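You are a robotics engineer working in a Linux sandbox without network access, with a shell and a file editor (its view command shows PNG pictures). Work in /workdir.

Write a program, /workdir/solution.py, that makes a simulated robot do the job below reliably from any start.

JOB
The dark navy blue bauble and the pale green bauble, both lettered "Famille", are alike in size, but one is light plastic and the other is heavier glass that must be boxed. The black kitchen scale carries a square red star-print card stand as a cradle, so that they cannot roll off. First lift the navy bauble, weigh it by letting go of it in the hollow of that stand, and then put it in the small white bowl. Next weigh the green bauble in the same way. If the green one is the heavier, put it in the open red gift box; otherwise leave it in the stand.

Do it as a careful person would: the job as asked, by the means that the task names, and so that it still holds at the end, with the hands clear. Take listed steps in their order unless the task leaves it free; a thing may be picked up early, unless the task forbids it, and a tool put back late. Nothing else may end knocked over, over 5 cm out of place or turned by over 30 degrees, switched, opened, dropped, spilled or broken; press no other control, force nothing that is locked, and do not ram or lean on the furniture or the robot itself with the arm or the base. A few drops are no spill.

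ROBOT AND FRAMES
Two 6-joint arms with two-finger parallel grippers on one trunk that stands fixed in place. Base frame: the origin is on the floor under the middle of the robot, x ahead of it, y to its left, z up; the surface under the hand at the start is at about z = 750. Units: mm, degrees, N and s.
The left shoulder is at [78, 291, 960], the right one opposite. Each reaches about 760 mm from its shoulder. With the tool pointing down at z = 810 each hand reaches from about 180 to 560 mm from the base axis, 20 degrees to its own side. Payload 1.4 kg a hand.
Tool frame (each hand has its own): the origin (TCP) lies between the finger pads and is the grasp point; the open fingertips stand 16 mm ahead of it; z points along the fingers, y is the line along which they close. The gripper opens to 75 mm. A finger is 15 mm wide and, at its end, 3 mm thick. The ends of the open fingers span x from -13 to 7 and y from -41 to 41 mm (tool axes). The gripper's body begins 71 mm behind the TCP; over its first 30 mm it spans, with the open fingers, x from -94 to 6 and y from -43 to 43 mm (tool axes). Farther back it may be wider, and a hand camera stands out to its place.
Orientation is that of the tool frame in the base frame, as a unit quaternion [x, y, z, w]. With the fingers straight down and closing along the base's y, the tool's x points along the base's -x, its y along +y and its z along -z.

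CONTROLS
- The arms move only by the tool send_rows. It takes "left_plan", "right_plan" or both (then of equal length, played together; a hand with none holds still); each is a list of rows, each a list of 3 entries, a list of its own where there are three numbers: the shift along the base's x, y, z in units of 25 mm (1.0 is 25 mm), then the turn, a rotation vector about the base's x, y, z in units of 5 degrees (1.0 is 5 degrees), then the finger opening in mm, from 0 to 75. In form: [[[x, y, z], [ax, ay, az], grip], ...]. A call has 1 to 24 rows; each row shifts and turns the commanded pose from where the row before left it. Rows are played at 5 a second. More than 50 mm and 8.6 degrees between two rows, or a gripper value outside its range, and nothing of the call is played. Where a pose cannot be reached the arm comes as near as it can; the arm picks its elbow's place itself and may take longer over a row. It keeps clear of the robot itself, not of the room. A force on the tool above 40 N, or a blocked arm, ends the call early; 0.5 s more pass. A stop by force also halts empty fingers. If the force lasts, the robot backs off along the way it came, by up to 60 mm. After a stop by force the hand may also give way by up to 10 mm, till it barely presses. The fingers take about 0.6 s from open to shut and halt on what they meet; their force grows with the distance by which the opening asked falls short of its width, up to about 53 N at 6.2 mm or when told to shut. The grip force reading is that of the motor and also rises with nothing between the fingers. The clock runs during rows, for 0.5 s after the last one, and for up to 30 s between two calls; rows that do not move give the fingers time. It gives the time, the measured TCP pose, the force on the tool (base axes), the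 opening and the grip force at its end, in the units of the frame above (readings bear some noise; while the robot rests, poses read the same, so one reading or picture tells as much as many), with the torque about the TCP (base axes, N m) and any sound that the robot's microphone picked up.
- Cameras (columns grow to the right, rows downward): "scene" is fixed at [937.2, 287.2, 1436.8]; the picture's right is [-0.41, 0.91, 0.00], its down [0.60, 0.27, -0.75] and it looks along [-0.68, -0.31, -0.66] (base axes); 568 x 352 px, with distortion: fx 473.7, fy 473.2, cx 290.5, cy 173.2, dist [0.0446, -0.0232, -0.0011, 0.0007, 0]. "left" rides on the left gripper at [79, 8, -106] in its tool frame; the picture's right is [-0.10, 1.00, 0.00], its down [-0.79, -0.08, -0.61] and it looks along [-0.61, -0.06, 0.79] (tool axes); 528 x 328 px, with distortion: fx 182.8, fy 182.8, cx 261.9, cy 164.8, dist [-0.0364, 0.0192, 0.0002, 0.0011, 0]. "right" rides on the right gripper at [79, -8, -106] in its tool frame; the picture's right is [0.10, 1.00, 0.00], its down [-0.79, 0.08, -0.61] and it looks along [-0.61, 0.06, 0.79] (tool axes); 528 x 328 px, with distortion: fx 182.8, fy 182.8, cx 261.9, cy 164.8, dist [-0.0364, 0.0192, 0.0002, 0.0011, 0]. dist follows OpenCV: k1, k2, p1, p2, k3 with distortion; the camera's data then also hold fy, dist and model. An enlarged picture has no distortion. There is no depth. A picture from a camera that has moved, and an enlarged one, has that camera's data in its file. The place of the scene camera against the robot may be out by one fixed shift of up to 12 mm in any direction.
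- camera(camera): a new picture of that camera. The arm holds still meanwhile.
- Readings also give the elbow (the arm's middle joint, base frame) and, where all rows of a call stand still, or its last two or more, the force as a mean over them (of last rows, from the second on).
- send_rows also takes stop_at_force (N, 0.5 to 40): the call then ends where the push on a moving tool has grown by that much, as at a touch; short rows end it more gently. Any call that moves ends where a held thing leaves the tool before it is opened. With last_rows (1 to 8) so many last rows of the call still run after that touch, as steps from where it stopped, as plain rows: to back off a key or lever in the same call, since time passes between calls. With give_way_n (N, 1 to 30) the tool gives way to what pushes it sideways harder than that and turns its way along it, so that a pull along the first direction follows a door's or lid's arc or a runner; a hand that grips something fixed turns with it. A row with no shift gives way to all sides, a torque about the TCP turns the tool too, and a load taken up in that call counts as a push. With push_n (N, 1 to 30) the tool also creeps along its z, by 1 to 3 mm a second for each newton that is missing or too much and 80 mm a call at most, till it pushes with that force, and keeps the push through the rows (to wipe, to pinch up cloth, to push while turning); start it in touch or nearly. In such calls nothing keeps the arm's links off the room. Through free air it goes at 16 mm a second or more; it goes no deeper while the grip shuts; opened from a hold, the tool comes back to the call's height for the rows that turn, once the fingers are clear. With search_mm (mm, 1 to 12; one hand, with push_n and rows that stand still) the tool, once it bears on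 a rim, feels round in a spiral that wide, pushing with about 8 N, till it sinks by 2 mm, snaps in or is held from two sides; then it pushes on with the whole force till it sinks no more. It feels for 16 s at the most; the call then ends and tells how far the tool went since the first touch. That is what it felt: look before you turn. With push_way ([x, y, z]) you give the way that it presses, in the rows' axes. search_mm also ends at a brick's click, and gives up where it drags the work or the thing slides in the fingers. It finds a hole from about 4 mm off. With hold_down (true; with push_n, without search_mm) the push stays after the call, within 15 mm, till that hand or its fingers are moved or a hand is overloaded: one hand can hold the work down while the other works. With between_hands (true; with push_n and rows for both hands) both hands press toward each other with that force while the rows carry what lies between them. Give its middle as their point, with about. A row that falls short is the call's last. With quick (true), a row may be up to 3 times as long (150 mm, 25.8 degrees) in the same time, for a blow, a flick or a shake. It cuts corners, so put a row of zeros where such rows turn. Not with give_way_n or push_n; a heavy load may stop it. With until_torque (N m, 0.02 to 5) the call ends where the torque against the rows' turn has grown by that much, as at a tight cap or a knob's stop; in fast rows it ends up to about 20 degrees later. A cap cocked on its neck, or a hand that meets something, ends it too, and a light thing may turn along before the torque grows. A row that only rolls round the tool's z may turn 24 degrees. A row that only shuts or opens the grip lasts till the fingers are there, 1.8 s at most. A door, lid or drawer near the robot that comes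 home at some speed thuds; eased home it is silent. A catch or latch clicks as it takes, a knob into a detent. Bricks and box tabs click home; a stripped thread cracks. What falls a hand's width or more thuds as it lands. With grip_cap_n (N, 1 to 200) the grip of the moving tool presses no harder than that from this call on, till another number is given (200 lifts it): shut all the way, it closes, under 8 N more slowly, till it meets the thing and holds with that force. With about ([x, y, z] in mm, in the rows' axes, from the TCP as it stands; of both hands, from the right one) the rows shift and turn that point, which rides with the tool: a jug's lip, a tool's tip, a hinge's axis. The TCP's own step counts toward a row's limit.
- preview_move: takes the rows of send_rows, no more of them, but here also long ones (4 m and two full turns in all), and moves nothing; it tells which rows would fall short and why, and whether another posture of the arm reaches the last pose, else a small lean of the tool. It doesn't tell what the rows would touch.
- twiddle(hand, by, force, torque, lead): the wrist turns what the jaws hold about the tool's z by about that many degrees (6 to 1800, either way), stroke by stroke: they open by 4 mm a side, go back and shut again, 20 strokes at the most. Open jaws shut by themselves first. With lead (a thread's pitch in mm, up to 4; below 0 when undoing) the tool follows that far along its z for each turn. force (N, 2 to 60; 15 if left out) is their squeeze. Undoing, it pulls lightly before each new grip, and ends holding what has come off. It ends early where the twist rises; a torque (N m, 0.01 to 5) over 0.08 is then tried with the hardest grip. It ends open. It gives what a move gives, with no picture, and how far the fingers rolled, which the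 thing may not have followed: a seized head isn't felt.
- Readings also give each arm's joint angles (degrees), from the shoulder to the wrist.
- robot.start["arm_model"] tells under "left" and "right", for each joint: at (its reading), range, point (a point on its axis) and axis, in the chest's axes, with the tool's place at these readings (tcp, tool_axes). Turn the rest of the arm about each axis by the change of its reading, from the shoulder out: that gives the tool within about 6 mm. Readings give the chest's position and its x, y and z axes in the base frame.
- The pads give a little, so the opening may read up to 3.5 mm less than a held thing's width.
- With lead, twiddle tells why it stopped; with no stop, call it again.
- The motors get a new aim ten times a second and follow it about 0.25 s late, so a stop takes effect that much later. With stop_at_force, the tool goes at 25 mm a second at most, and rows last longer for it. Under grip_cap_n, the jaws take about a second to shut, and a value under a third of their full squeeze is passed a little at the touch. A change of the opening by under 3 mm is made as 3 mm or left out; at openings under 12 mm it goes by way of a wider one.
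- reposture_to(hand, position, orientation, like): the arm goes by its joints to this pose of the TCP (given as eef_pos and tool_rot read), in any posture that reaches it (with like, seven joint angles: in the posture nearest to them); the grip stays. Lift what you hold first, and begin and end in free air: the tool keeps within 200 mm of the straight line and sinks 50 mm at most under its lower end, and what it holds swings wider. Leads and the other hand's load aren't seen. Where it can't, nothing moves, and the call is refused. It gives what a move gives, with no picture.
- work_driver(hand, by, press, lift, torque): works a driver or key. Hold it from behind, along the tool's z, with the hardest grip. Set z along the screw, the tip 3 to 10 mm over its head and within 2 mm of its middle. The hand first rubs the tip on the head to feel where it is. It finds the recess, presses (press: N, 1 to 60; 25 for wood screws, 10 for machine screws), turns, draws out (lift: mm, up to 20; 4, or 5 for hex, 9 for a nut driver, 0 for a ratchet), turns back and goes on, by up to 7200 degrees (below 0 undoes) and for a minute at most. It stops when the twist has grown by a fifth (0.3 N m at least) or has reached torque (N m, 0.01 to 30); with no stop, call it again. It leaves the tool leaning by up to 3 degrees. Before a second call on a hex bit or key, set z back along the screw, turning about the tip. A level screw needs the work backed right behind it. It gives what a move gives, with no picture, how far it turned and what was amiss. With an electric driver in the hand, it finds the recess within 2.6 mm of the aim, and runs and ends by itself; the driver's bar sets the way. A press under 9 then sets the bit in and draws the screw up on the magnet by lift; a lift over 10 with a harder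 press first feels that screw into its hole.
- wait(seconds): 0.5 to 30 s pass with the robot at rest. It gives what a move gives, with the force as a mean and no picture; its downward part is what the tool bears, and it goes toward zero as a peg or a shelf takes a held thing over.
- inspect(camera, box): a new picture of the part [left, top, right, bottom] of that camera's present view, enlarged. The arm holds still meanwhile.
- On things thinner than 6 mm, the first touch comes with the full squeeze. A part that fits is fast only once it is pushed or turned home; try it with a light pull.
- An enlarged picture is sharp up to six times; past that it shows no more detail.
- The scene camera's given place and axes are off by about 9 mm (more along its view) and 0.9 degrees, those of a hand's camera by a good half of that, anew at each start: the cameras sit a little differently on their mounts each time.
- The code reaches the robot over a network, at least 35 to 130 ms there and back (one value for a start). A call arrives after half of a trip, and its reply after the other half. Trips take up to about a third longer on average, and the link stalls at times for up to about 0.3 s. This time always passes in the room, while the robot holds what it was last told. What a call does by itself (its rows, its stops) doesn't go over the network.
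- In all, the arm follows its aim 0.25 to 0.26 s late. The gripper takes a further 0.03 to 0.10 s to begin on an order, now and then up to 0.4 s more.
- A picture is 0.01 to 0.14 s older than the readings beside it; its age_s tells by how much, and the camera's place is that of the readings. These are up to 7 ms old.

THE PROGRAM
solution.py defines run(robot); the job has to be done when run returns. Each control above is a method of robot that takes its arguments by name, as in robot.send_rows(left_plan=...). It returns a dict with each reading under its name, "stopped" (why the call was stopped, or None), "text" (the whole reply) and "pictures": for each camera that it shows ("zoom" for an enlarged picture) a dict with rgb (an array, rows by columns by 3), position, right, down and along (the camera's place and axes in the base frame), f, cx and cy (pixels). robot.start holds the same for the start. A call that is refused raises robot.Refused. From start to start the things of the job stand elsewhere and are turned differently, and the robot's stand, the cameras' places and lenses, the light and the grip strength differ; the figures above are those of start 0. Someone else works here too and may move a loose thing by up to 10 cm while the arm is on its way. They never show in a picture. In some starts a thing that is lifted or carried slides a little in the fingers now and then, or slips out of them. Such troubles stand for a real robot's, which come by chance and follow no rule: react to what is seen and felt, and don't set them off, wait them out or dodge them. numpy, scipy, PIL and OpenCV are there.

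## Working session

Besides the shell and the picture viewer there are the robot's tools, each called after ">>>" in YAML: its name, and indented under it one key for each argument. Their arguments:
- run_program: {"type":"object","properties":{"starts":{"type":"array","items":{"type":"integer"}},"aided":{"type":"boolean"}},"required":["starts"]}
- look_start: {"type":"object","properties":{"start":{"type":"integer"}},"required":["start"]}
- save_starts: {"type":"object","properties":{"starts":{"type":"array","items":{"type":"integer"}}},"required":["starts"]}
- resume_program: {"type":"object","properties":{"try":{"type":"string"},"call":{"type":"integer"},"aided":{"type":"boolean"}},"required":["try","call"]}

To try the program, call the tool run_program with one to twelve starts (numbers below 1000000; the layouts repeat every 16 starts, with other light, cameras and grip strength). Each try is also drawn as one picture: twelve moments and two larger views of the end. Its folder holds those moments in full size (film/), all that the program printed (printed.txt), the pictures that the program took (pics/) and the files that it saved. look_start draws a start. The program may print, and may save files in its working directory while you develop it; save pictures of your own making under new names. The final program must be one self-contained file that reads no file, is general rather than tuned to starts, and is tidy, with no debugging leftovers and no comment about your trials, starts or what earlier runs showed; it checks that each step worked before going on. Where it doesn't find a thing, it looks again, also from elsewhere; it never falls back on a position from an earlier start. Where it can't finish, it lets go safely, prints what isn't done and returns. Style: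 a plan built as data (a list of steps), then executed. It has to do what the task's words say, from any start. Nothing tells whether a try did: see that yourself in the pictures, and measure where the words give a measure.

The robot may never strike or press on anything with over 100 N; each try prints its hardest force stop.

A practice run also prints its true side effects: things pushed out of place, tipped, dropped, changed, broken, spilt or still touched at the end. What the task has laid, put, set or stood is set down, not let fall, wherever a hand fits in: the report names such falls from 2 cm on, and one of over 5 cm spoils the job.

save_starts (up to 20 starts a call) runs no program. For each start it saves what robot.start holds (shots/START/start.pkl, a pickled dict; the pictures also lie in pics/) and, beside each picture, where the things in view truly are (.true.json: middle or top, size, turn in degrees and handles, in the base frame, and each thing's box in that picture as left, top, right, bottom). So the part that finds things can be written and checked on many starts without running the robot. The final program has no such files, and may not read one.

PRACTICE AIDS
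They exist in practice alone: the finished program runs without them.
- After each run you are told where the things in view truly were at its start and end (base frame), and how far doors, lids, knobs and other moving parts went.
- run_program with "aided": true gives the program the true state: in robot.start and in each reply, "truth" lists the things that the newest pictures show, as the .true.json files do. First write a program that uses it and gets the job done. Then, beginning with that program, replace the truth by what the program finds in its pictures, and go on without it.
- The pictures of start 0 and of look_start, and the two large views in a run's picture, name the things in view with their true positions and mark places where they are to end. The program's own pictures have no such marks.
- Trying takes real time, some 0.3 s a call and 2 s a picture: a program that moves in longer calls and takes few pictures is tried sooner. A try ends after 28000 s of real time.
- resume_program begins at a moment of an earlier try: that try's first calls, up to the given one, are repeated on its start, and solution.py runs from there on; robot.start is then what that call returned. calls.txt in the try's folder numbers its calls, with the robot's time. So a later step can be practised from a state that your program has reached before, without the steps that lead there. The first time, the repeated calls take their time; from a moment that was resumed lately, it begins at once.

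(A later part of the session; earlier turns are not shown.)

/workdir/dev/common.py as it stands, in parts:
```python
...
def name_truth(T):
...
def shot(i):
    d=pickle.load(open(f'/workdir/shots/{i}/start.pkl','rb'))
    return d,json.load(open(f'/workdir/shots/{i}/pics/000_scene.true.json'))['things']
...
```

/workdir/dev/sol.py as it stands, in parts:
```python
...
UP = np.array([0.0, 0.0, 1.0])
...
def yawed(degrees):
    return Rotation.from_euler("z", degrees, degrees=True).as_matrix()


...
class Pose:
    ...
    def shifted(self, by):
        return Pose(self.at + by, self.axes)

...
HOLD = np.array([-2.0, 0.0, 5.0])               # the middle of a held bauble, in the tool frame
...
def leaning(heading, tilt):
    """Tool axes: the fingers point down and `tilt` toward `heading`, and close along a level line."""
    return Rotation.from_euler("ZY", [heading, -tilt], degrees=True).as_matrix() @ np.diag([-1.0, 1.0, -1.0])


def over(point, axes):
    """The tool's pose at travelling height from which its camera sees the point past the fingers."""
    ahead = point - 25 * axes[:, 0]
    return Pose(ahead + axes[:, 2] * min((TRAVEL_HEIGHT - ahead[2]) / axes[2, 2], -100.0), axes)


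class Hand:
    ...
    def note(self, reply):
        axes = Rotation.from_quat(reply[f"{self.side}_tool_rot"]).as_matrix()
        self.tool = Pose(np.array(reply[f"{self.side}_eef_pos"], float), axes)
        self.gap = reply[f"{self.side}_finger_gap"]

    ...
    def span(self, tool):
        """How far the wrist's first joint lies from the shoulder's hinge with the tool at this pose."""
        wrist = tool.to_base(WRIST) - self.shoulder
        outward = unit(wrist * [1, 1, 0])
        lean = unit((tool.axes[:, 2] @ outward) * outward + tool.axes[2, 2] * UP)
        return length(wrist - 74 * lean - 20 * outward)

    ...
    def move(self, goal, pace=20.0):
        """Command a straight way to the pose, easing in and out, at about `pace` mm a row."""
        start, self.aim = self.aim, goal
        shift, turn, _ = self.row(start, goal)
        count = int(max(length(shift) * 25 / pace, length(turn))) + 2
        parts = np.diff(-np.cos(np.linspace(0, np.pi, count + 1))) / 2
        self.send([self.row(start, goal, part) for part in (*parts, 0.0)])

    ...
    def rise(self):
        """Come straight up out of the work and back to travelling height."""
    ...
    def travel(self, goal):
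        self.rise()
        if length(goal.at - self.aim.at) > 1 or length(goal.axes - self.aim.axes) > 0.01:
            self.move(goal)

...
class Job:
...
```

```bash
cd /workdir && cat dev/debug.py; cat dev/mk.sh; cat dev/fits.py; cat dev/common.py
```

```text
# ======== DEV ONLY ========
import pickle as _pk, traceback as _tb
np.set_printoptions(precision=1, suppress=True, linewidth=200)
_S = dict(n=0, truth=None, t=0, log=[], calls=0, maxf=0)
class _Robot:
    def __init__(s, r): s._r = r; s.start = r.start; s.Refused = r.Refused
    def __getattr__(s, name):
        def f(**k):
            r = getattr(s._r, name)(**k); _S['calls'] += 1
            if r.get('truth') is not None and r.get('pictures'):
                t = r['truth']; _S['truth'] = t['things'] if isinstance(t, dict) else t
            if 'time_s' in r: _S['t'] = r['time_s']
            h = [l for l in r['text'].split('\n') if 'heard' in l]
            if r['stopped'] or h: print('   !!', _S['calls'], _S['t'], r['stopped'], h)
            return r
        return f
def _true(thing, near):
    if not _S['truth']: return None
    nm = {STAND: 'star-print card stand', BOX: 'gift box', BOWL: 'weighing bowl'}.get(thing, 'bauble')
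    c = [np.array(t['centre']) + (0 if nm == 'bauble' else t['size'][2] / 2 * UP) for t in _S['truth'] if t['name'] == nm and 'centre' in t]
    return min(c, key=lambda p: length(p - near)) if c else None
_fit = fit
def fit(view, thing, start, reach=12.0, slack=25.0):
    pose, sup = _fit(view, thing, start, reach, slack)
    _S['last'] = (view, thing, start, pose, sup)
    _S['log'].append(dict(call=_S['calls'], pic=view.picture, eye=view.eye, hidden=np.packbits(view.hidden), thing=getattr(thing, 'name', 'fingers'),
                          start=(start.at, start.axes), pose=(pose.at, pose.axes), sup=sup, reach=reach, slack=slack, pts=view.project(thing.outline(pose, view.eye)[0]), white=view.picture['rgb'].reshape(-1,3).mean(0)/view.rgb.reshape(-1,3).mean(0)))
    return pose, sup
def _wrap(cls, name, show):
    old = getattr(cls, name)
    def f(self, *a, **k):
        try: r = old(self, *a, **k)
        except Setback:
            if name == 'track': print('     track failed', _S['calls'], _S['last'][3].at, _S['last'][4])
            raise
        show(self, r, *a); return r
    setattr(cls, name, f)
def _seen(word):
    def show(job, pose, hand, thing, *a):
        if pose is None: print(f'   [{_S["calls"]}] {word} {thing.name}: none near', a); return
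        s = f'   [{_S["calls"]} {_S["t"]}] {word} {hand.side[0]} {thing.name[:9]} {pose.at} sup {_S["last"][4]:.2f}'
        t = _true(thing, pose.at)
        if isinstance(thing, Bauble): s += f' tool {hand.tool.to_local(pose.at)} true {t}'
        elif hand.bauble:
            s += f' off {yawed(pose.yaw) @ pose.to_local(hand.load)}'
            if t is not None: s += f' true {_true(hand.bauble, hand.load) - t} at {t}'
        print(s)
    return show
_wrap(Job, 'spot', _seen('spot')); _wrap(Job, 'track', _seen('track'))
_wrap(Job, 'survey', lambda j, r, t: print('   survey', t.name, *r))
_wrap(Job, 'sees_in', lambda j, r, h, b, o: print('   sees_in', r, j.seen[o].to_local(j.seen[b].at) if b in j.seen else None))
_wrap(Hand, 'check_grasp', lambda h, r: print(f'     grasp {h.grasp} fit {h.tool.to_local(_S["last"][3].at)} sup {_S["last"][4]:.2f} gap {h.gap}'))
_wrap(Hand, 'calibrate', lambda h, r: print('   calib', h.side, h.eye_shift, round(_S['last'][4], 2), h.white.round(2).tolist()))
_wrap(Hand, 'posture', lambda h, r, p, *a: print('   posture', h.side, p, None if r is None else (round(wrapped(bearing(r[:, 1]) - 90)), round(np.degrees(np.arccos(-r[2, 2]))))))
_glide = Hand.glide
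def _g(self, shift):
    goal = self.tool.at + shift; tr = []; old = self.note
    def note(r): old(r); tr.append(self.tool.at - goal)
    self.note = note
    try: _glide(self, shift)
    finally:
        del self.note; print('       glide', shift, '->', *[str(np.round(t).astype(int)).replace('  ', ' ') for t in tr], 'lead', self.aim.at - self.tool.at)
Hand.glide = _g
_run = run
def run(robot):
    try: _run(_Robot(robot))
    except Exception: print(_tb.format_exc())
    finally:
        for e in _S['log']:
            if isinstance(e['pic']['rgb'], np.ndarray): e['pic']['rgb'] = cv2.imencode('.png', e['pic']['rgb'])[1].tobytes()
        _pk.dump(_S['log'], open('fits.pkl', 'wb'))
#!/bin/sh
# mk.sh dev|final
cd /workdir
if [ "$1" = dev ]; then cat dev/sol.py dev/debug.py > solution.py; else cp dev/sol.py solution.py; fi
python -c "import ast;ast.parse(open('solution.py').read())"
import sys,pickle,re,numpy as np,cv2
from common import tile
L=pickle.load(open(sys.argv[1]+'/fits.pkl','rb'));pat=sys.argv[2];cols=int(sys.argv[3]);sc=float(sys.argv[4])
a,b=(int(sys.argv[5]),int(sys.argv[6])) if len(sys.argv)>5 else (0,10**9)
ims={}
for e in L:
    if not re.search(pat,e['thing']) or not a<=e['call']<=b: continue
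    im=cv2.imdecode(np.frombuffer(e['pic']['rgb'],np.uint8),1)
    for u in e['pts'][::2]: cv2.circle(im,tuple(int(round(x)) for x in u),1,(0,255,255),-1)
    im=cv2.resize(im,None,fx=sc,fy=sc,interpolation=cv2.INTER_AREA)
    cv2.putText(im,f"{e['call']} {e['thing'][:8]} {e['sup']:.2f}",(3,13),0,0.45,(255,255,0),1);ims[e['call'],e['thing']]=im
tile(list(ims.values())[:30],cols)
import pickle,json,glob,numpy as np,cv2
from PIL import Image
np.set_printoptions(precision=1,suppress=True,linewidth=200)
def proj(p,P):
    d=np.atleast_2d(P)-p['position'];z=d@p['along'];x=d@p['right']/z;y=d@p['down']/z
    if 'dist' in p:
        k=p['dist'];r2=x*x+y*y;s=1+k[0]*r2+k[1]*r2*r2
        x,y=x*s+2*k[2]*x*y+k[3]*(r2+2*x*x),y*s+k[2]*(r2+2*y*y)+2*k[3]*x*y
    return np.c_[p['cx']+p['f']*x,p['cy']+p.get('fy',p['f'])*y]
def name_truth(T):
    o={}
    for t in T[:5]:
        n=t['name']
        if n=='bauble':
            if 'navy' not in o and not o: o['navy']=np.array(t['centre'])
            elif 'green' not in o and 'box' not in o: o['green']=np.array(t['centre'])
        elif 'top' in t:
            o[{'r':'stand','b':'bowl','g':'box'}[n[0]]]=np.r_[t['top'],t['yaw']]
        else: break
    return o
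def shot(i):
    d=pickle.load(open(f'/workdir/shots/{i}/start.pkl','rb'))
    return d,json.load(open(f'/workdir/shots/{i}/pics/000_scene.true.json'))['things']
def tile(ims,cols,out='/workdir/dev/m1.png'):
    H=max(i.shape[0] for i in ims)+2;W=max(i.shape[1] for i in ims)+2
    ims=[np.pad(i,((0,H-i.shape[0]),(0,W-i.shape[1]),(0,0))) for i in ims]
    while len(ims)%cols: ims.append(np.zeros_like(ims[0]))
    Image.fromarray(np.vstack([np.hstack(ims[i:i+cols]) for i in range(0,len(ims),cols)])).save(out)
```

```bash
cd /workdir && sed -n 1000,1070p dev/sol.py; cat runs/009_start0/printed.txt | cut -c1-190
```

```text
                if grams and grams == last:
                    self.grams[bauble] = grams
                    print(f"With the {bauble.name} the scale shows {grams} g.")
                    return
                last = grams
        self.lying_in.pop(bauble)
        raise Setback("the scale's display cannot be read")

    def clear_hands(self):
        """Put back whatever is still held, and take both hands home."""
        for hand in self.hands:
            if hand.bauble:
                hand.travel(over(hand.taken_at.at, hand.taken_at.axes))
                hand.glide(hand.taken_at.at + 4 * UP - hand.tool.at)
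                hand.bauble = None
                hand.fingers(OPEN)
        self.use(None)

    def green_is_heavier(self):
        return self.grams[GREEN] > self.grams[NAVY]

    def green_is_not_heavier(self):
        return not self.green_is_heavier()


@dataclass(frozen=True)
class Step:
    words: str
    action: Callable
    things: tuple = ()
    only_if: Callable = None


CLEAR_HANDS = Step("take the hands clear", Job.clear_hands)
PLAN = [
    Step("get the hands and their cameras ready", Job.prepare),
    Step("lay the navy bauble in the stand", Job.put, (NAVY, STAND)),
    Step("weigh the navy bauble", Job.weigh, (NAVY,)),
    Step("put the navy bauble in the bowl", Job.put, (NAVY, BOWL)),
    Step("lay the green bauble in the stand", Job.put, (GREEN, STAND)),
    Step("weigh the green bauble", Job.weigh, (GREEN,)),
    Step("put the green bauble in the box", Job.put, (GREEN, BOX), Job.green_is_heavier),
    Step("see that the green bauble is in the stand", Job.confirm, (GREEN, STAND), Job.green_is_not_heavier),
    Step("see that the navy bauble is in the bowl", Job.confirm, (NAVY, BOWL)),
    CLEAR_HANDS,
]


def perform(job, step):
    """Carry out one step, trying again after a setback. Tells whether it was done."""
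    for _ in range(ATTEMPTS):
        try:
            step.action(job, *step.things)
            return True
        except (Setback, job.robot.Refused) as setback:
            print(f"Setback while trying to {step.words}: {setback}.")
    return False


def run(robot):
    job = Job(robot)
    for number, step in enumerate(PLAN):
        if step.only_if and not step.only_if(job):
            continue
        if not perform(job, step):
            perform(job, CLEAR_HANDS)
            print("Not done: " + "; ".join(later.words for later in PLAN[number:-1] or [step]) + ".")
            return
        print(f"Done: {step.words}.")
   calib right [ 0.7 -1.4  0.4] 0.97 [1.03, 1.0, 0.93]
   calib left [-1.9 -1.6 -2.1] 1.0 [1.04, 1.0, 0.92]
   survey red card stand [394.  92. 791.] [338.  92. 791.] [394.   4. 791.]
   survey white bowl [383.  269.  798.5] [434.  269.  798.5] [ 431.  -280.   798.5]
   survey gift box [386. -92. 822.] [378.  76. 822.] [ 538. -180.  822.]
Done: get the hands and their cameras ready.
   survey navy bauble [548. -40. 802.]
   posture right [548. -40. 802.] (28, 26)
   [14 13.2] spot r navy baub [539.8 -47.6 807.6] sup 1.00 tool [32.7 -2.9 97.6] true [541. -47. 814.]
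   posture right [539.8 -47.6 807.6] (28, 26)
   [18 14.9] spot r navy baub [540.4 -47.9 808.2] sup 1.00 tool [18.2 -1.8 93.4] true [541. -47. 814.]
       glide [ -3.   -3.4 -38.8] -> [ 2 3 28] [ 1 1 15] [-1 0 0] lead [ 1.6 -0.5  4.4]
   [22 19.5] track r navy baub [544.5 -49.2 806.9] sup 1.00 tool [-4.5 -2.8 62.5] true [541. -47. 814.]
       glide [ 4.2 -0.9 -1.2] -> [-1 1 4] [1 1 4] [ 1 -1 0] [ 1 -1 0] [ 1 -1 0] lead [-0.6  0.4 -3.3]
   [28 25.7] track r navy baub [543.7 -48.4 806.8] sup 1.00 tool [-0.6  2.  59.5] true [541. -47. 814.]
       glide [ 10.8   7.9 -29.7] -> [-11 -6 21] [-2 -3 10] [-1 -1 0] [2 0 0] [2 1 0] [ 0 0 -4] [-2 -1 -4] lead [0.8 2.4 4.4]
   [36 34.9] track r navy baub [544.1 -47.6 808.3] sup 1.00 tool [-7.6  0.4 22.7] true [541. -47. 814.]
       glide [2.7 1.9 6.3] -> [0 0 1] lead [0.6 2.8 3.5]
   [38 36.3] track r navy baub [543.5 -47.9 808.7] sup 1.00 tool [-1.   0.5 27.2] true [541. -47. 814.]
       glide [  7.5   4.6 -20.4] -> [-4 -2 17] [0 0 2] [ 1 0 -1] lead [ 0.6  2.9 -4. ]
   [42 40.7] track r navy baub [543.9 -47.7 809.3] sup 1.00 tool [-2.5 -0.1  3.4] true [541. -47. 814.]
     grasp [-1.  -0.4  3. ] fit [-1.  -0.4  3. ] sup 1.00 gap 59.2
       glide [ 0.  0. 48.] -> [ -2 -1 -46] [ -2 -1 -28] [ 2  1 -11] [-1 -1 -4] [1 1 3] [0 0 3] [0 1 2] [0 1 1] lead [0.1 1.6 5.3]
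     grasp [-6.5  1.5 11.8] fit [-6.5  1.5 11.8] sup 0.91 gap 58.1
   posture right [394.  92. 791.] (28, 20)
   [58 59.9] spot r red card  [377.9  78.9 790.6] sup 1.00 off [  8.3   5.2 107.9] true [ -3.    6.  119.5] at [381.   81.  791.5]
   posture right [378.7  80.2 819.6] (28, 20)
   [62 61.9] spot r red card  [378.3  78.2 790.6] sup 1.00 off [-8.6 -5.5 98.6] true [-19.   -7.  110.5] at [381.   81.  791.5]
       glide [  8.6   5.5 -42.6] -> [-6 -3 40] [-2 0 17] [-1 1 0] [-1 -1 -2] [-1 -1 -2] [ 0 0 -1] lead [ 2.  -0.1 -2.6]
     grasp [-5.9  0.7 10.8] fit [-5.9  0.7 10.8] sup 0.88 gap 58.1
   [70 70.7] track r red card  [381.6  76.8 790.3] sup 1.00 off [-2.2  2.  56.5] true [-12.    0.   67.5] at [381.   81.  791.5]
       glide [  2.2  -2.  -16.5] -> [ 0 3 13] [2 0 1] [ 1 -1 -3] [ 0 -1 -3] [-1 -2 -1] [0 1 1] lead [-0.4  1.5 -2.7]
     grasp [-5.6  0.6 10.8] fit [-5.6  0.6 10.8] sup 0.92 gap 58.1
   [78 78.7] track r red card  [380.7  78.1 790.5] sup 1.00 off [ 1.3 -0.4 40.8] true [-8.  -3.  52.5] at [381.   81.  791.5]
       glide [-1.3  0.4 -9.8] -> [2 1 6] [ 0 0 -1] lead [-2.4  0.2 -7.3]
   [81 81.6] track r red card  [380.3  78.7 790.4] sup 1.00 off [ 0.8 -0.5 30. ] true [-9.  -4.  41.5] at [381.   81.  791.5]
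       glide [-0.8  0.5 -1. ] -> [1 0 0] lead [-3.   0.4 -7.1]
       glide [ 0.  0. 48.] -> [ -3 -4 -48] [ 1  1 -25] [ -1 -1 -18] [1 1 3] [1 2 4] [-1 0 0] lead [-0.7  2.1  5.1]
   sees_in True [ 2.7  1.3 21.9]
Done: lay the navy bauble in the stand.
   posture right [342.6  79.8 819.5] (53, 16)
   posture right [342.6  29.8 819.5] (49, 14)
With the navy bauble the scale shows 24 g.
Done: weigh the navy bauble.
   posture left [385.9  81.9 811.2] (-34, 14)
   [113 117.0] spot l navy baub [381.2  86.3 810.3] sup 1.00 tool [ 29.2   1.9 102.7] true [385.  86. 814.]
   posture left [381.2  86.3 810.3] (28, 14)
   [117 121.1] spot l navy baub [381.3  88.8 810.4] sup 0.97 tool [ 21.2   3.  101.3] true [385.  86. 814.]
       glide [-12.6  -3.3 -45.7] -> [11 3 35] [ 4 1 15] [-1 0 0] lead [-0.1  1.6 -5.2]
   [121 125.9] track l navy baub [383.6  87.1 808.6] sup 0.97 tool [-3.4 -2.6 62.8] true [385.  86. 814.]
       glide [ 3.  -1.4 -2.3] -> [-2 3 -3] [ 1 -1 -1] [ 1 -1 -1] [ 1 -1 -1] [ 0 -1 -1] lead [-1.8  1.8  1.2]
   [127 132.1] track l navy baub [384.   87.5 809. ] sup 0.97 tool [-3.1  0.5 59. ] true [385.  86. 814.]
       glide [  7.4   4.4 -30.9] -> [-5 -4 28] [-3 -1 9] [ 0 -1 0] lead [-1.1  3.6 -4.3]
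   [131 136.7] track l navy baub [385.9  89.  809.6] sup 1.00 tool [-4.8  1.7 27.1] true [385.  86. 814.]
       glide [  6.4   5.1 -20.8] -> [-5 0 9] [-1 1 -1] [-1 0 -1] [ 2 -1 0] [ 1 -1 0] [ 1 0 -1] lead [-1.7  2.3  0.5]
   [138 144.5] track l navy baub [386.6  88.  809.9] sup 1.00 tool [-1.9 -0.4  4.1] true [385.  86. 814.]
     grasp [-3.6 -0.3  2.2] fit [-3.6 -0.3  2.2] sup 1.00 gap 58.8
       glide [ 0.  0. 48.] -> [ -2  2 -42] [ -1  0 -25] [ 1  0 -12] [0 0 0] lead [ 2.  -2.1  8.3]
     grasp [-4.  -0.2  2.3] fit [-4.  -0.2  2.3] sup 1.00 gap 58.8
   posture left [383.  269.  798.5] (28, 14)
   [150 158.3] spot l white bow [365.1 270.  791.8] sup 0.99 off [ 17.7   1.1 109.2] true [ 15.    1.  108.5] at [368.  269.  798.5]
   posture left [364.9 270.  786.8] (28, 14)
   [154 160.0] spot l white bow [365.7 268.7 790.7] sup 1.00 off [ -0.6   3.5 110.7] true [ -3.    3.  109.5] at [368.  269.  798.5]
       glide [  0.6  -3.5 -64.7] -> [ 0 3 56] [ 0 2 41] [ 0 2 25] [ 0 0 12] [ 0 -1 0] lead [-1.7 -0.2 -2.3]
     grasp [-3.9 -0.5 -1.1] fit [-3.9 -0.5 -1.1] sup 1.00 gap 58.5
   [161 167.6] track l white bow [367.2 267.8 793.7] sup 1.00 off [-2.3 -1.1 46.4] true [-2.   0.  45.5] at [368.  269.  798.5]
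       glide [  2.3   1.1 -32.4] -> [-1 0 23] [-1 0 10] [ 1 -1 1] lead [-2.8 -0.2 -3.1]
     grasp [-3.6 -0.3 -0.5] fit [-3.6 -0.3 -0.5] sup 1.00 gap 58.5
   [166 172.1] track l white bow [368.7 269.7 793.3] sup 1.00 off [ 0.5 -2.  14.4] true [ 1.  -1.  14.5] at [368.  269.  798.5]
       glide [ -0.5   2.  -19.4] -> [ 0 -2 9] [0 1 0] lead [-2.4 -0.4 -2.8]
       glide [ 0.  0. 48.] -> [ -6  0 -43] [ 0  0 -25] [ 0  0 -12] [ 0 1 -1] lead [ 2.4 -0.8  6.3]
   sees_in True [-12.4  -3.  -14. ]
Done: put the navy bauble in the bowl.
   survey green bauble [650. -34. 802.]
   posture right [579.7 -65.7 802. ] (24, 30)
   [182 193.4] spot r green bau [639.8 -45.2 792.3] sup 1.00 tool [-23.2  -3.  149. ] true [642. -45. 801.]
   posture right [639.8 -45.2 792.3] (24, 36)
   [186 195.5] spot r green bau [641.2 -47.6 794.1] sup 1.00 tool [ 23.1  -2.9 123.7] true [642. -45. 801.]
       glide [ 16.7   4.3 -66.3] -> [-12 -3 59] [-9 -2 40] [-6 -1 28] [-3 -1 12] [-1 0 -1] [-1 -1 -2] [ 1 0 -1] lead [-0.2 -0.3 -5. ]
   [194 205.5] track r green bau [650.  -44.7 789.7] sup 0.99 tool [-6.4 -0.3 67.9] true [642. -45. 801.]
       glide [ 7.6  3.  -3.7] -> [0 0 2] [0 0 2] [ 1 -1 1] [1 0 0] lead [ -1.5   0.3 -10. ]
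   [199 210.6] track r green bau [649.3 -45.2 790.7] sup 0.99 tool [-1.1  0.1 58.7] true [642. -45. 801.]
       glide [ 16.6   7.4 -25.9] -> [-11 -5  7] [1 0 2] [2 1 1] [ -4 -1 -11] [3 1 8] [-1 0 -3] lead [ 0.1  0.8 -1.4]
   [206 218.9] track r green bau [647.7 -46.9 794.4] sup 1.00 tool [-5.5 -0.8 20.4] true [642. -45. 801.]
       glide [-0.6 -1.2  7.4] -> [ 0 0 -8] [-4 -2 -9] [ 5 2 18] [ -3 -1 -12] [3 1 9] lead [-0.8  0.1  0. ]
   [212 225.9] track r green bau [649.2 -45.7 792.3] sup 1.00 tool [ 5.4  0.6 35.2] true [642. -45. 801.]
       glide [ -1.3   0.1 -11. ] -> [0 0 1] lead [-0.3  0.5 -0.9]
   [214 227.4] track r green bau [647.6 -47.  794.1] sup 1.00 tool [-1.4 -0.4 25.4] true [642. -45. 801.]
       glide [ 10.6   4.2 -16.9] -> [-5 -1 14] [ 0 0 -1] lead [-0.6 -0.1 -5.5]
   [217 230.4] track r green bau [646.8 -48.6 796. ] sup 1.00 tool [-3.1 -1.2  2. ] true [642. -45. 801.]
       glide [-0.4 -1.5  3.1] -> [ 1 1 -4] [-1 0 -4] [-2 0 -2] [ 2 1 10] [-2 -1 -6] lead [ 2.  -1.3  1.3]
   [223 236.8] track r green bau [647.4 -48.8 796. ] sup 1.00 tool [-7.9 -0.4  1.8] true [642. -45. 801.]
       glide [2.9 0.8 6. ] -> [ 5 2 13] [-1 0 -5] [-1 -1 -5] [-1 -1 -1] lead [-0.3 -1.7 -1.9]
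   [228 242.1] track r green bau [646.9 -48.5 796. ] sup 1.00 tool [-2.8  0.6  5. ] true [642. -45. 801.]
     grasp [-4.4 -0.3  2.4] fit [-4.4 -0.3  2.4] sup 1.00 gap 59.2
       glide [ 0.  0. 48.] -> [ -3 -2 -46] [6 3 1] [ -4 -2 -31] [1 0 2] [ -6 -3 -14] [-2 -1 5] [ 0 0 -1] [0 0 2] lead [ 7.5  3.1 10. ]
     grasp [-7.3  0.7  4.1] fit [-7.3  0.7  4.1] sup 1.00 gap 59.2
   posture right [382.6  79.8 789.5] (24, 18)
   [244 262.3] spot r red card  [379.6  83.6 790.5] sup 1.00 off [ -7.5 -12.1  92.4] true [-11.   -9.   94.5] at [381.   86.  791.5]
   posture right [380.4  84.6 819.5] (24, 20)
   [248 264.0] spot r red card  [379.8  83.5 790. ] sup 1.00 off [-13.5  -9.7  92.8] true [-17.   -7.   94.5] at [381.   86.  791.5]
       glide [ 13.5   9.7 -36.8] -> [-9 -5 34] [-5 -2 12] [-2 0 1] [-1 -2 -3] [ 0 0 -2] [ 0 0 -1] lead [ 6.9  3.6 11.5]
     grasp [-6.7  0.8  1. ] fit [-6.7  0.8  1. ] sup 1.00 gap 58.8
   [256 272.6] track r red card  [382.8  82.3 790.4] sup 1.00 off [-4.   1.5 57.9] true [-6.   3.  59.5] at [381.   86.  791.5]
       glide [ 4.  -1.5 -1.9] -> [-1 -1 2] [ 1 0 -1] [ 1 0 -1] lead [ 5.6  5.1 11.2]
     grasp [-6.7  0.8  0.8] fit [-6.7  0.8  0.8] sup 1.00 gap 58.8
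   [261 276.5] track r red card  [383.2  82.6 790.3] sup 1.00 off [ 0.3 -0.6 55.7] true [-2.   1.  56.5] at [381.   86.  791.5]
       glide [ -0.3   0.6 -15.7] -> [2 2 5] [-1 -1 -4] [-1 -1 -3] [-1 0 1] [0 1 2] lead [6.3 4.4 9.6]
     grasp [-4.8  0.1 -0.1] fit [-4.8  0.1 -0.1] sup 1.00 gap 58.8
   [268 283.1] track r red card  [382.8  82.7 790.7] sup 1.00 off [-0.5 -0.3 41.9] true [-1.   2.  43.5] at [381.   86.  791.5]
       glide [  0.5   0.3 -10.9] -> [2 3 4] [-1 -2 -4] [-1 -1 -2] [0 0 0] lead [ 6.5  4.6 12.9]
   [273 288.4] track r red card  [383.8  82.7 789.8] sup 1.00 off [-0.7  0.1 31.4] true [-1.   2.  31.5] at [381.   86.  791.5]
       glide [ 0.7 -0.1 -2.4] -> [0 1 4] [2 2 3] [ 0 0 -2] [-1 -1 -3] [-1 -2 -3] lead [ 6.8  5.1 15.2]
       glide [ 0.  0. 48.] -> [ 0 -2 -42] [ 0  0 -32] [ 0  0 -20] [ 1 0 -7] [ 0 0 -7] [ 0 0 -7] [ 0 1 -6] [ 0 1 -5] lead [ 5.7  5.4 20.8]
   sees_in True [ 0.7  0.6 23.9]
Done: lay the green bauble in the stand.
   posture right [339.9  83.8 819.8] (54, 16)
With the green bauble the scale shows 28 g.
Done: weigh the green bauble.
   posture right [381.4  85.3 813.6] (50, 20)
   [301 316.7] spot r green bau [383.6  85.1 812.1] sup 1.00 tool [14.8 -3.2 92.7] true [383.  89. 814.]
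   posture right [383.6  85.1 812.1] (24, 20)
   [305 319.4] spot r green bau [381.2  85.1 813.6] sup 1.00 tool [19.6  4.  89. ] true [383.  89. 814.]
       glide [-10.7  -0.3 -34.8] -> [ 6 0 23] [ 4 -1 11] [0 1 3] [ 0 1 -1] lead [ 3.4  3.8 10.5]
   [310 325.1] track r green bau [385.5  85.8 809.7] sup 0.99 tool [-5.1 -1.8 64.2] true [383.  89. 814.]
       glide [ 4.7  0.1 -2.8] -> [-3 0 2] [-1 0 -2] [-1 0 -2] [1 1 1] [1 1 1] lead [ 5.9  3.  10.1]
   [316 331.3] track r green bau [385.8  85.  810.6] sup 1.00 tool [-0.5 -1.5 59.6] true [383.  89. 814.]
       glide [  9.8   2.8 -31.1] -> [-7 -1 25] [-3 0 10] [0 0 1] lead [6.3 1.  5.3]
   [320 335.8] track r green bau [390.6  87.4 809. ] sup 1.00 tool [-5.9 -0.1 31. ] true [383.  89. 814.]
       glide [ 4.7  2.  -2.3] -> [-2 -4 -6] [2 1 1] [2 1 1] [ 0 -1 -2] [ 0 0 -2] lead [ 4.5  5.3 12.4]
   [326 341.9] track r green bau [389.   86.8 810.7] sup 1.00 tool [-2.4  0.6 23.2] true [383.  89. 814.]
       glide [  6.1   3.3 -16.8] -> [-5 -4 10] [-1 2 0] [1 1 0] [ 1 1 -1] [-1 -1 -4] [-1 -2 -3] lead [ 6.7  7.5 18.4]
   [333 349.8] track r green bau [389.1  86.  812.1] sup 1.00 tool [-5.1  0.3  1.4] true [383.  89. 814.]
       glide [1.4 1.  4.4] -> [-1 0 -2] [ 0 0 -1] lead [ 7.   7.1 17. ]
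   [336 352.3] track r green bau [388.8  85.9 812. ] sup 1.00 tool [-1.6 -0.2  3.9] true [383.  89. 814.]
     grasp [ 3.1 -0.2  6.6] fit [ 3.1 -0.2  6.6] sup 1.00 gap 59.2
       glide [ 0.  0. 48.] -> [ -2 -2 -44] [ -2 -2 -34] [ 1  1 -18] [ 1  0 -10] [ 0 0 -8] [ 1 0 -7] [ 0 0 -6] [ 0 0 -6] lead [ 6.5  7.  22.2]
     grasp [2.8 0.6 8.6] fit [2.8 0.6 8.6] sup 1.00 gap 59.2
   posture right [386. -92. 822.] (24, 14)
   [352 371.0] spot r gift box [ 365.4 -118.7  848.2] sup 0.64 off [15.4 24.2 48.8] true [ 5.  6. 80.] at [373. -99. 822.]
   posture right [ 364.8 -118.1  820.2] (-8, 14)
   [356 373.9] spot r gift box [ 371.5 -101.4  817. ] sup 1.00 off [-14.4 -19.  108.3] true [-15. -18. 106.] at [373. -99. 822.]
   posture right [ 370.3 -101.1  789. ] (-8, 14)
   [360 375.8] spot r gift box [ 371.2 -100.2  816.6] sup 1.00 off [-6.9 -4.3 85.7] true [-8. -4. 84.] at [373. -99. 822.]
       glide [  6.9   4.3 -39.7] -> [-5 -3 26] [-2 0 12] [1 1 1] lead [2.7 3.2 9. ]
     grasp [ 6.2 -0.6  6.4] fit [ 6.2 -0.6  6.4] sup 1.00 gap 59.2
   [365 380.5] track r gift box [ 373.2 -101.5  817.3] sup 1.00 off [-3.7  0.5 47.4] true [-1.  1. 44.] at [373. -99. 822.]
       glide [ 3.7 -0.5 -1.4] -> [-3 0 -2] [-1 -1 -2] [ 1 -1 0] lead [ 6.8  5.5 13.5]
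     grasp [ 6.4 -0.1  6.1] fit [ 6.4 -0.1  6.1] sup 1.00 gap 59.2
   [370 384.4] track r gift box [ 373.7 -101.8  817.7] sup 1.00 off [ 0.   0.1 46.1] true [ 3.  1. 43.] at [373. -99. 822.]
       glide [ -0.   -0.1 -34.1] -> [ 3 2 27] [ 0 -1 11] [0 1 0] lead [ 4.1  3.3 10. ]
   [374 389.0] track r gift box [ 374.5 -101.5  818.2] sup 1.00 off [ 0.9  0.4 11.1] true [4. 1. 9.] at [373. -99. 822.]
       glide [ -0.9  -0.4 -21.1] -> [ 2 0 12] [ 1 0 -1] lead [2.1 3.1 9.6]
   [377 392.0] track r gift box [ 375.7 -102.2  818.3] sup 0.96 off [  0.5   0.4 -11.1] true [  3.   1. -13.] at [373. -99. 822.]
       glide [ -0.5  -0.4 -16.9] -> [0 0 8] [0 0 0] lead [3.2 3.7 9.7]
       glide [ 0.  0. 48.] -> [ -4 -3 -47] [ -2 -1 -29] [ 0  0 -16] [ 1 0 -5] [ 0 1 -4] [ 0 1 -4] [ 1 0 -3] [ 1 0 -2] lead [ 5.2  5.6 17.5]
   sees_in True [  0.8  -0.7 -32.3]
Done: put the green bauble in the box.
   posture left [365.3 271.1 791. ] (-5, 14)
   sees_in True [-11.2  -2.  -15.5]
Done: see that the navy bauble is in the bowl.
Done: take the hands clear.
```

```bash
cd /workdir && ls runs/009_start0 runs/009_start0/pics | head -30; sed -n 228,242p runs/009_start0/calls.txt | cut -c1-400; grep -rh "short" runs/00*/printed.txt | cut -c1-400 | sort | uniq | head -12
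```

```text
runs/009_start0:
calls.txt
film
film.png
fits.pkl
pics
printed.txt
solution.py

runs/009_start0/pics:
000_left.json
000_left.png
000_right.json
000_right.png
000_scene.json
000_scene.png
002_right.json
002_right.png
003_zoom.json
003_zoom.png
006_left.json
006_left.png
007_zoom.json
007_zoom.png
008_scene.json
008_scene.png
009_scene.json
009_scene.png
010_scene.json
010_scene.png
228 242.2 s inspect
229 245.1 s send_rows
230 245.2 s inspect
231 246.6 s send_rows
232 248.2 s send_rows
233 249.7 s send_rows
234 251.1 s send_rows
235 252.3 s send_rows
236 253.5 s send_rows
237 254.7 s send_rows
238 255.9 s send_rows
239 258.0 s send_rows
240 258.1 s inspect
241 258.3 s preview_move
242 262.3 s send_rows
green tilt 10 False [642. -45. 805.] {'stopped': None, 'text': "right hand would fall short: row 1 (row 1: the arm can't take that pose from this posture; short by 146.0 mm and 8.0 degrees; no clear posture reaches the last pose from here)", 'right hand would fall short': "row 1 (row 1: the arm can't take that pose from this posture; short by 146.0 mm and 8.0 degrees; no clear posture reaches the 
green tilt 25 False [642. -45. 805.] {'stopped': None, 'text': "right hand would fall short: row 1 (row 1: the arm can't take that pose from this posture; short by 68.0 mm and 4.0 degrees; no clear posture reaches the last pose from here; it does with the tool turned by [12.0, -27.0, 0.0] degrees about the base axes)", 'right hand would fall short': "row 1 (row 1: the arm can't take that pose from
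green tilt 30 False [642. -45. 805.] {'stopped': None, 'text': 'right hand would fall short: row 1 (row 1: the arm is stretched; short by 36.0 mm and 3.0 degrees; no clear posture reaches the last pose from here; it does with the tool turned by [6.0, -14.0, 0.0] degrees about the base axes)', 'right hand would fall short': 'row 1 (row 1: the arm is stretched; short by 36.0 mm and 3.0 degrees; no c
roll 130 [281. 131. 820.] {'stopped': None, 'text': 'left hand would fall short: row 1 (row 1: joint 6 at its end (1 is at the shoulder); short by 6.0 mm and 2.0 degrees; no clear posture reaches the last pose from here; it does with the tool turned by [-15.0, -1.0, -2.0] degrees about the base axes)', 'left hand would fall short': 'row 1 (row 1: joint 6 at its end (1 is at the shoulder); short by
```

```bash
cd /workdir && python - <<'E'
import pickle,json
import sys; sys.path.insert(0,'dev')
from common import *
for i in range(16):
    d,T=shot(i)
    o=name_truth(T)
    print(i,{k:np.round(v).tolist() for k,v in o.items()})
d,T=shot(0)
print(d['text'][:1500])
print(json.dumps(d['arm_model']['right']))
E
```

```text
0 {'navy': [541.0, -47.0, 814.0], 'stand': [381.0, 81.0, 785.0, -93.0], 'bowl': [368.0, 269.0, 754.0, 99.0], 'green': [642.0, -45.0, 801.0], 'box': [373.0, -99.0, 754.0, -7.0]}
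1 {'navy': [491.0, -47.0, 814.0], 'stand': [331.0, 81.0, 785.0, -93.0], 'bowl': [299.0, 285.0, 754.0, -68.0], 'green': [592.0, -45.0, 801.0], 'box': [340.0, -109.0, 754.0, 86.0]}
2 {'navy': [491.0, -46.0, 814.0], 'stand': [331.0, 81.0, 785.0, -93.0], 'bowl': [304.0, 298.0, 754.0, 104.0], 'green': [592.0, -45.0, 801.0], 'box': [345.0, -97.0, 754.0, -94.0]}
3 {'navy': [441.0, -47.0, 814.0], 'stand': [281.0, 81.0, 785.0, -93.0], 'bowl': [310.0, 233.0, 754.0, 5.0], 'green': [542.0, -45.0, 801.0], 'box': [245.0, -85.0, 754.0, -67.0]}
4 {'navy': [541.0, -47.0, 814.0], 'stand': [381.0, 81.0, 785.0, -93.0], 'bowl': [348.0, 286.0, 754.0, 122.0], 'green': [642.0, -45.0, 801.0], 'box': [335.0, -79.0, 754.0, -82.0]}
5 {'navy': [491.0, -47.0, 814.0], 'stand': [331.0, 81.0, 785.0, -93.0], 'bowl': [337.0, 268.0, 754.0, -38.0], 'green': [592.0, -45.0, 801.0], 'box': [304.0, -105.0, 754.0, 29.0]}
6 {'navy': [491.0, -47.0, 814.0], 'stand': [331.0, 81.0, 785.0, -93.0], 'bowl': [321.0, 270.0, 754.0, 87.0], 'green': [592.0, -45.0, 801.0], 'box': [308.0, -106.0, 754.0, 171.0]}
7 {'navy': [491.0, -96.0, 814.0], 'stand': [331.0, 31.0, 785.0, -93.0], 'bowl': [306.0, 210.0, 754.0, 101.0], 'green': [592.0, -95.0, 801.0], 'box': [312.0, -161.0, 754.0, 88.0]}
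8 {'navy': [441.0, -46.0, 814.0], 'stand': [281.0, 81.0, 785.0, -93.0], 'bowl': [273.0, 263.0, 754.0, -29.0], 'green': [542.0, -45.0, 801.0], 'box': [248.0, -101.0, 754.0, 79.0]}
9 {'navy': [491.0, -46.0, 814.0], 'stand': [331.0, 81.0, 785.0, -93.0], 'bowl': [327.0, 247.0, 754.0, 152.0], 'green': [592.0, -45.0, 801.0], 'box': [295.0, -106.0, 754.0, -166.0]}
10 {'navy': [491.0, -46.0, 814.0], 'stand': [331.0, 81.0, 785.0, -93.0], 'bowl': [365.0, 238.0, 754.0, -8.0], 'green': [592.0, -45.0, 801.0]}
11 {'navy': [491.0, -47.0, 814.0], 'stand': [331.0, 81.0, 785.0, -93.0], 'bowl': [322.0, 248.0, 754.0, 44.0], 'green': [592.0, -45.0, 801.0], 'box': [344.0, -99.0, 754.0, -74.0]}
12 {'navy': [541.0, -47.0, 814.0], 'stand': [381.0, 81.0, 785.0, -93.0], 'bowl': [385.0, 264.0, 754.0, -5.0], 'green': [642.0, -45.0, 801.0], 'box': [362.0, -91.0, 754.0, -36.0]}
13 {'navy': [491.0, 4.0, 814.0], 'stand': [331.0, 131.0, 785.0, -93.0], 'bowl': [281.0, 339.0, 754.0, -121.0], 'green': [592.0, 5.0, 801.0], 'box': [281.0, -46.0, 754.0, -84.0]}
14 {'navy': [541.0, 3.0, 814.0], 'stand': [381.0, 131.0, 785.0, -93.0], 'bowl': [344.0, 315.0, 754.0, -136.0], 'green': [642.0, 5.0, 801.0], 'box': [332.0, -63.0, 754.0, 79.0]}
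15 {'navy': [541.0, -47.0, 814.0], 'stand': [381.0, 81.0, 785.0, -93.0], 'bowl': [339.0, 288.0, 754.0, -158.0], 'green': [642.0, -45.0, 801.0], 'box': [376.0, -106.0, 754.0, -1.0]}
time_s: 0.0
left_eef_pos: [289.0, 166.2, 998.5]
left_tool_rot: [0.0, 1.0, -0.002, -0.001]
left_force: [0.6, 0.1, -0.4]
left_torque: [0.0, 0.01, -0.04]
left_finger_gap: 75.1
left_finger_force: 0.1
left_joint angles: [26.0, 7.0, 0.0, 92.9, 80.0, 89.8, 26.0]
left_elbow: [107.0, 277.0, 1222.0]
right_eef_pos: [309.8, -120.9, 952.2]
right_tool_rot: [-0.001, 1.0, 0.003, -0.002]
right_force: [-0.2, -0.4, -0.8]
right_torque: [0.01, -0.02, -0.01]
right_finger_gap: 75.1
right_finger_force: 0.0
right_joint angles: [31.2, 16.0, 0.0, 92.6, 71.4, 89.6, 31.1]
right_elbow: [138.9, -251.8, 1214.0]
chest position: [0.1, -0.1, 959.9]
chest axes: [[1.0, -0.0002, 0.0], [0.0002, 1.0, 0.0], [0.0, 0.0, 1.0]]
{"at": [31.23, 16.02, 0.0, 92.61, 71.38, 89.63, 31.08], "range": [[-148.0, 173.0], [-88.0, 118.0], [0.0, 0.0], [2.0, 175.0], [-88.0, 88.0], [2.0, 178.0], [-118.0, 118.0]], "point": [[60.0, -300.0, -40.9], [77.1, -289.6, 0.0], [77.1, -289.6, 0.0], [139.4, -251.8, 253.8], [354.3, -121.5, 232.4], [388.1, -101.1, 158.4], [354.2, -121.4, 123.1]], "axis": [[0.0, 0.0, 1.0], [-0.5184, 0.8551, 0.0], [0.0, 0.0, 0.0], [-0.5184, 0.8551, 0.0], [-0.5184, 0.8551, 0.0], [-0.8551, -0.5184, 0.0001], [-0.0034, 0.0054, -1.0]], "slides": [false, false, false, false, false, false, false], "tcp": [309.7, -120.8, -7.8], "tool_axes": [[-1.0, -0.0025, 0.0034], [-0.0025, 1.0, 0.0054], [-0.0034, 0.0054, -1.0]]}
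```

```bash
cd /workdir && cat > dev/exp2.py <<'E'

np.set_printoptions(precision=1, suppress=True, linewidth=200)
def run(robot):
    job = Job(robot); h = job.hands[0]
    last = {}
    send = robot.send_rows
    for tilt in (36, 42):
        axes = leaning(24, tilt)
        P = np.array([648., -47, 796]) - axes @ HOLD
        base = Pose(P - 75 * axes[:, 2], axes)
        print('TILT', tilt, 'span', h.span(Pose(P, axes)), h.span(base))
        h.travel(over(P, axes))
        # a free place with the same span: swing about the shoulder
        R = yawed(-42)
        base = Pose(h.shoulder + R @ (P - h.shoulder) + 40 * UP, R @ axes)
        h.travel(over(base.at, base.axes).shifted(30 * UP))
        h.move(base, 10)
        print('span', h.span(base), base.at)
        def step(d, rows=2, waits=1):
            d = np.array(d, float)
            h.aim = h.aim.shifted(d)
            r = robot.send_rows(right_plan=[[(d / rows / 25).tolist(), [0, 0, 0], 75]] * rows + [[[0, 0, 0], [0, 0, 0], 75]])
            h.note(r)
            s = f'step {d} rows {rows} aim {h.aim.at - base.at} tool {h.tool.at - base.at} el {r["right_joint angles"][3]}'
            for _ in range(waits):
                h.note(robot.wait(seconds=0.5)); s += f' -> {h.tool.at - base.at}'
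            print(s, r['stopped'] or '', 'SHORT' if 'short' in r['text'] else '')
            last['r'] = r
        for k in range(7): step([0, 0, 4])
        for k in range(7): step([0, 0, -4])
        step([0, 0, 18], 3, 3); step([0, 0, -18], 3, 3); step([0, 0, 18], 8, 2); step([0, 0, -18], 8, 2)
        step([0, 0, 60], 10, 2)
        print(last['r']['text'])
        h.aim = h.tool
        h.rise()
E
cat dev/sol.py dev/exp2.py > solution.py
```

```text
(no output)
```

>>> run_program:
  starts: [0]
  aided: true

```text
start 0: the program ran to its end; ended at 141 s after 98 calls; force stops 0; side effects: none; picture: runs/010_start0/film.png
truly, at the start (base frame, mm): bauble middle [541.0, -47.0, 814.0], turned -27.0 degrees; red star-print card stand top [381.0, 81.0, 785.0], turned -93.0 degrees; bead bowl top [368.0, 269.0, 754.0], turned 99.0 degrees; bauble middle [642.0, -45.0, 801.0], turned -32.0 degrees; gift box top [373.0, -99.0, 754.0], turned -7.0 degrees; gift box middle [373.0, -99.0, 786.0], turned -7.0 degrees; christmas disc price card middle [377.0, -234.0, 787.0], turned -72.0 degrees; kitchen scale tare button middle [277.0, 26.0, 774.0], slid to -0.0 (shut 0.0, open 2.0); star-print card stand middle [381.0, 81.0, 781.0], turned -90.0 degrees; kitchen scale middle [363.0, 80.0, 761.0], turned -90.0 degrees; weighing bowl middle [368.0, 269.0, 774.0], turned 99.0 degrees; acrylic disc middle [444.0, -287.0, 751.0], turned -52.0 degrees; bauble cap middle [557.0, -15.0, 823.0], turned -27.0 degrees; bauble middle [570.0, -153.0, 787.0], turned -32.0 degrees; bauble middle [553.0, -223.0, 790.0], turned -33.0 degrees; acrylic disc middle [367.0, -353.0, 751.0], turned -60.0 degrees
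truly, at the end (base frame, mm): bauble middle [541.0, -47.0, 814.0], turned -27.0 degrees; red star-print card stand top [381.0, 81.0, 785.0], turned -93.0 degrees; bead bowl top [368.0, 269.0, 754.0], turned 99.0 degrees; bauble middle [642.0, -45.0, 801.0], turned -32.0 degrees; gift box top [373.0, -99.0, 754.0], turned -7.0 degrees; three euro price card middle [663.0, -495.0, 781.0], turned -80.0 degrees; bauble cap middle [690.0, -596.0, 841.0], turned -64.0 degrees; bauble middle [672.0, -593.0, 802.0], turned -64.0 degrees; bauble middle [541.0, -515.0, 797.0], turned -60.0 degrees; bauble middle [793.0, -533.0, 849.0], turned -58.0 degrees; speckled card stand middle [552.0, -501.0, 761.0], turned -88.0 degrees; bauble cap middle [642.0, -370.0, 790.0], turned -141.0 degrees; dotted card stand middle [673.0, -595.0, 761.0], turned -91.0 degrees; bauble cap middle [824.0, -514.0, 858.0], turned -58.0 degrees; bauble middle [614.0, -346.0, 792.0], turned -141.0 degrees; bauble cap middle [793.0, -409.0, 805.0], turned -93.0 degrees
truly, parts that move: kitchen scale tare button slides from 0 (shut) to 2 (open) mm: -0 at the start, -0 to -0 on the way, -0 at the end
step [0. 0. 4.] rows 2 aim [ 0.  0. 12.] tool [-3.4  1.1 10.4] el 46.7 -> [-3.4  1.1 10.5]  
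step [0. 0. 4.] rows 2 aim [ 0.  0. 16.] tool [-4.1  1.4 11.9] el 46.1 -> [-4.1  1.4 12. ]  
step [0. 0. 4.] rows 2 aim [ 0.  0. 20.] tool [-3.8  1.7 16.1] el 45.1 -> [-3.7  1.7 15.9]  
step [0. 0. 4.] rows 2 aim [ 0.  0. 24.] tool [-4.2  2.2 17.9] el 44.5 -> [-4.1  2.2 18. ]  
step [0. 0. 4.] rows 2 aim [ 0.  0. 28.] tool [-4.1  1.3 21.7] el 43.5 -> [-4.   1.3 21.8]  
step [ 0.  0. -4.] rows 2 aim [ 0.  0. 24.] tool [-3.6  1.1 20.5] el 44.1 -> [-3.6  1.1 20.5]  
step [ 0.  0. -4.] rows 2 aim [ 0.  0. 20.] tool [-3.4  1.  19.4] el 44.5 -> [-3.4  1.  19.3]  
step [ 0.  0. -4.] rows 2 aim [ 0.  0. 16.] tool [-3.2  1.2 17.6] el 44.9 -> [-3.3  1.2 17.5]  
step [ 0.  0. -4.] rows 2 aim [ 0.  0. 12.] tool [-2.6  0.6 14.6] el 45.7 -> [-2.6  0.6 14.6]  
step [ 0.  0. -4.] rows 2 aim [0. 0. 8.] tool [-2.3  0.7 12.8] el 46.4 -> [-2.3  0.7 12.6]  
step [ 0.  0. -4.] rows 2 aim [0. 0. 4.] tool [-2.1 -0.3 10.2] el 46.9 -> [-2.   0.3 10.4]  
step [ 0.  0. -4.] rows 2 aim [0. 0. 0.] tool [-1.6  0.1  8.8] el 47.4 -> [-1.6  0.1  8.6]  
step [ 0.  0. 18.] rows 3 aim [ 0.  0. 18.] tool [-3.2  0.2 16.5] el 45.0 -> [-3.2  0.4 16.3] -> [-3.2  0.4 16.3] -> [-3.2  0.4 16.3]  
step [  0.   0. -18.] rows 3 aim [0. 0. 0.] tool [-1.  -0.5  9.9] el 47.2 -> [-1.4  0.6  8.5] -> [-1.4  0.6  8.4] -> [-1.5  0.6  8.2]  
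step [ 0.  0. 18.] rows 8 aim [ 0.  0. 18.] tool [-4.7  1.6 10.8] el 46.0 -> [-4.5  2.1 11.2] -> [-4.7  1.8 11. ]  
step [  0.   0. -18.] rows 8 aim [0. 0. 0.] tool [-2.9  1.3  5.3] el 47.8 -> [-2.9  1.3  5.2] -> [-3.   1.4  5.2]  
step [ 0.  0. 60.] rows 10 aim [ 0.  0. 60.] tool [-5.6  2.  46.9] el 36.3 -> [-5.6  2.  47.1] -> [-5.6  2.  47.3]  
time_s: 137.4
left_eef_pos: [289.0, 166.2, 998.5]
left_tool_rot: [0.0, 1.0, -0.002, -0.001]
left_force: [0.4, 0.0, -0.1]
left_torque: [0.0, 0.01, -0.01]
left_finger_gap: 75.1
left_finger_force: 0.1
left_joint angles: [26.0, 7.0, 0.0, 92.9, 80.0, 89.8, 26.0]
left_elbow: [107.0, 277.0, 1222.0]
right_eef_pos: [656.2, -501.9, 885.3]
right_tool_rot: [0.147, 0.927, -0.053, 0.34]
right_force: [0.4, -0.7, -1.7]
right_torque: [0.0, -0.02, 0.02]
right_finger_gap: 75.1
right_finger_force: 0.1
right_joint angles: [-18.8, 63.3, 0.0, 36.3, 40.0, 89.4, -0.6]
right_elbow: [302.0, -382.9, 1078.9]
right joints allow a turn about the tool's z of: [120.0, -120.0]
chest position: [0.1, -0.1, 959.9]
chest axes: [[1.0, 0.0, 0.0], [0.0, 1.0, 0.0], [0.0, 0.0, 1.0]]
```

```bash
cd /workdir && grep -E "^(step|TILT|span)" runs/010_start0/printed.txt | head -26
```

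```text
TILT 36 span 513.4477619520931 481.0906481685861
span 519.5656386363772 [ 662.  -504.   838.9]
step [0. 0. 4.] rows 2 aim [0. 0. 4.] tool [-1.3 15.1  3.5] el 25.7 -> [-1.3 15.1  3.5]  
step [0. 0. 4.] rows 2 aim [0. 0. 8.] tool [-2.4 16.   3.4] el 24.8 -> [-2.3 16.   3.6]  
step [0. 0. 4.] rows 2 aim [ 0.  0. 12.] tool [-2.  15.6  7.5] el 23.1 -> [-2.  15.6  7.6]  
step [0. 0. 4.] rows 2 aim [ 0.  0. 16.] tool [-2.  15.3 14. ] el 20.3 -> [-2.  15.3 14.1]  
step [0. 0. 4.] rows 2 aim [ 0.  0. 20.] tool [-0.2 14.3 24. ] el 17.0 -> [-0.2 14.6 27.1]  
step [0. 0. 4.] rows 2 aim [ 0.  0. 24.] tool [-2.  15.1 30.3] el 15.7 -> [-2.  15.  30.3]  
step [0. 0. 4.] rows 2 aim [ 0.  0. 28.] tool [-1.1 14.8 38.7] el 15.1 -> [-1.1 14.7 38.7]  
step [ 0.  0. -4.] rows 2 aim [ 0.  0. 24.] tool [-0.6 14.7 27. ] el 14.8 -> [-0.9 14.8 27. ]  
step [ 0.  0. -4.] rows 2 aim [ 0.  0. 20.] tool [-0.9 15.  23.6] el 14.6 -> [-0.9 15.  23.6]  
step [ 0.  0. -4.] rows 2 aim [ 0.  0. 16.] tool [-5.8 16.6  0.4] el 13.9 -> [-6.5 16.6 -2.2]  
step [ 0.  0. -4.] rows 2 aim [ 0.  0. 12.] tool [-2.3 14.8  4.4] el 21.0 -> [-3.8 15.3  1.2]  
step [ 0.  0. -4.] rows 2 aim [0. 0. 8.] tool [-3.7 15.3 -1.8] el 23.9 -> [-3.7 15.3 -1.8]  
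step [ 0.  0. -4.] rows 2 aim [0. 0. 4.] tool [-3.9 15.1 -5.4] el 25.9 -> [-3.9 15.1 -5.4]  
step [ 0.  0. -4.] rows 2 aim [0. 0. 0.] tool [-3.3 15.1 -8.6] el 27.2 -> [-3.3 15.1 -8.5]  
step [ 0.  0. 18.] rows 3 aim [ 0.  0. 18.] tool [-1.7 14.9 14.9] el 19.3 -> [-1.7 14.9 14.9] -> [-1.7 14.9 14.8] -> [-1.8 14.9 14.8]  
step [  0.   0. -18.] rows 3 aim [0. 0. 0.] tool [ -7.   17.6 -11.3] el 30.9 -> [-5.7 17.  -9.5] -> [-5.6 17.  -9.4] -> [-5.6 17.  -9.2]  
step [ 0.  0. 18.] rows 8 aim [ 0.  0. 18.] tool [-0.7 14.  26.2] el 17.5 -> [-0.6 13.9 26.2] -> [-0.6 13.9 26.2]  
step [  0.   0. -18.] rows 8 aim [0. 0. 0.] tool [-2.6 15.2 -5.7] el 27.8 -> [-2.6 15.2 -5.7] -> [-2.7 15.2 -5.7]  
step [ 0.  0. 60.] rows 10 aim [ 0.  0. 60.] tool [-1.1 14.8 24. ] el 17.7 -> [-1.2 14.8 23.9] -> [-1.2 14.8 23.9]  SHORT
TILT 42 span 489.54448168459976 448.91805771339307
span 494.9302125565235 [ 661.8 -503.9  838.4]
step [0. 0. 4.] rows 2 aim [0. 0. 4.] tool [-3.9  1.2  5. ] el 48.3 -> [-3.9  1.2  5.1]  
step [0. 0. 4.] rows 2 aim [0. 0. 8.] tool [-2.5  0.8 10.3] el 47.1 -> [-2.6  0.8 10.1]  
step [0. 0. 4.] rows 2 aim [ 0.  0. 12.] tool [-3.4  1.1 10.4] el 46.7 -> [-3.4  1.1 10.5]  
```

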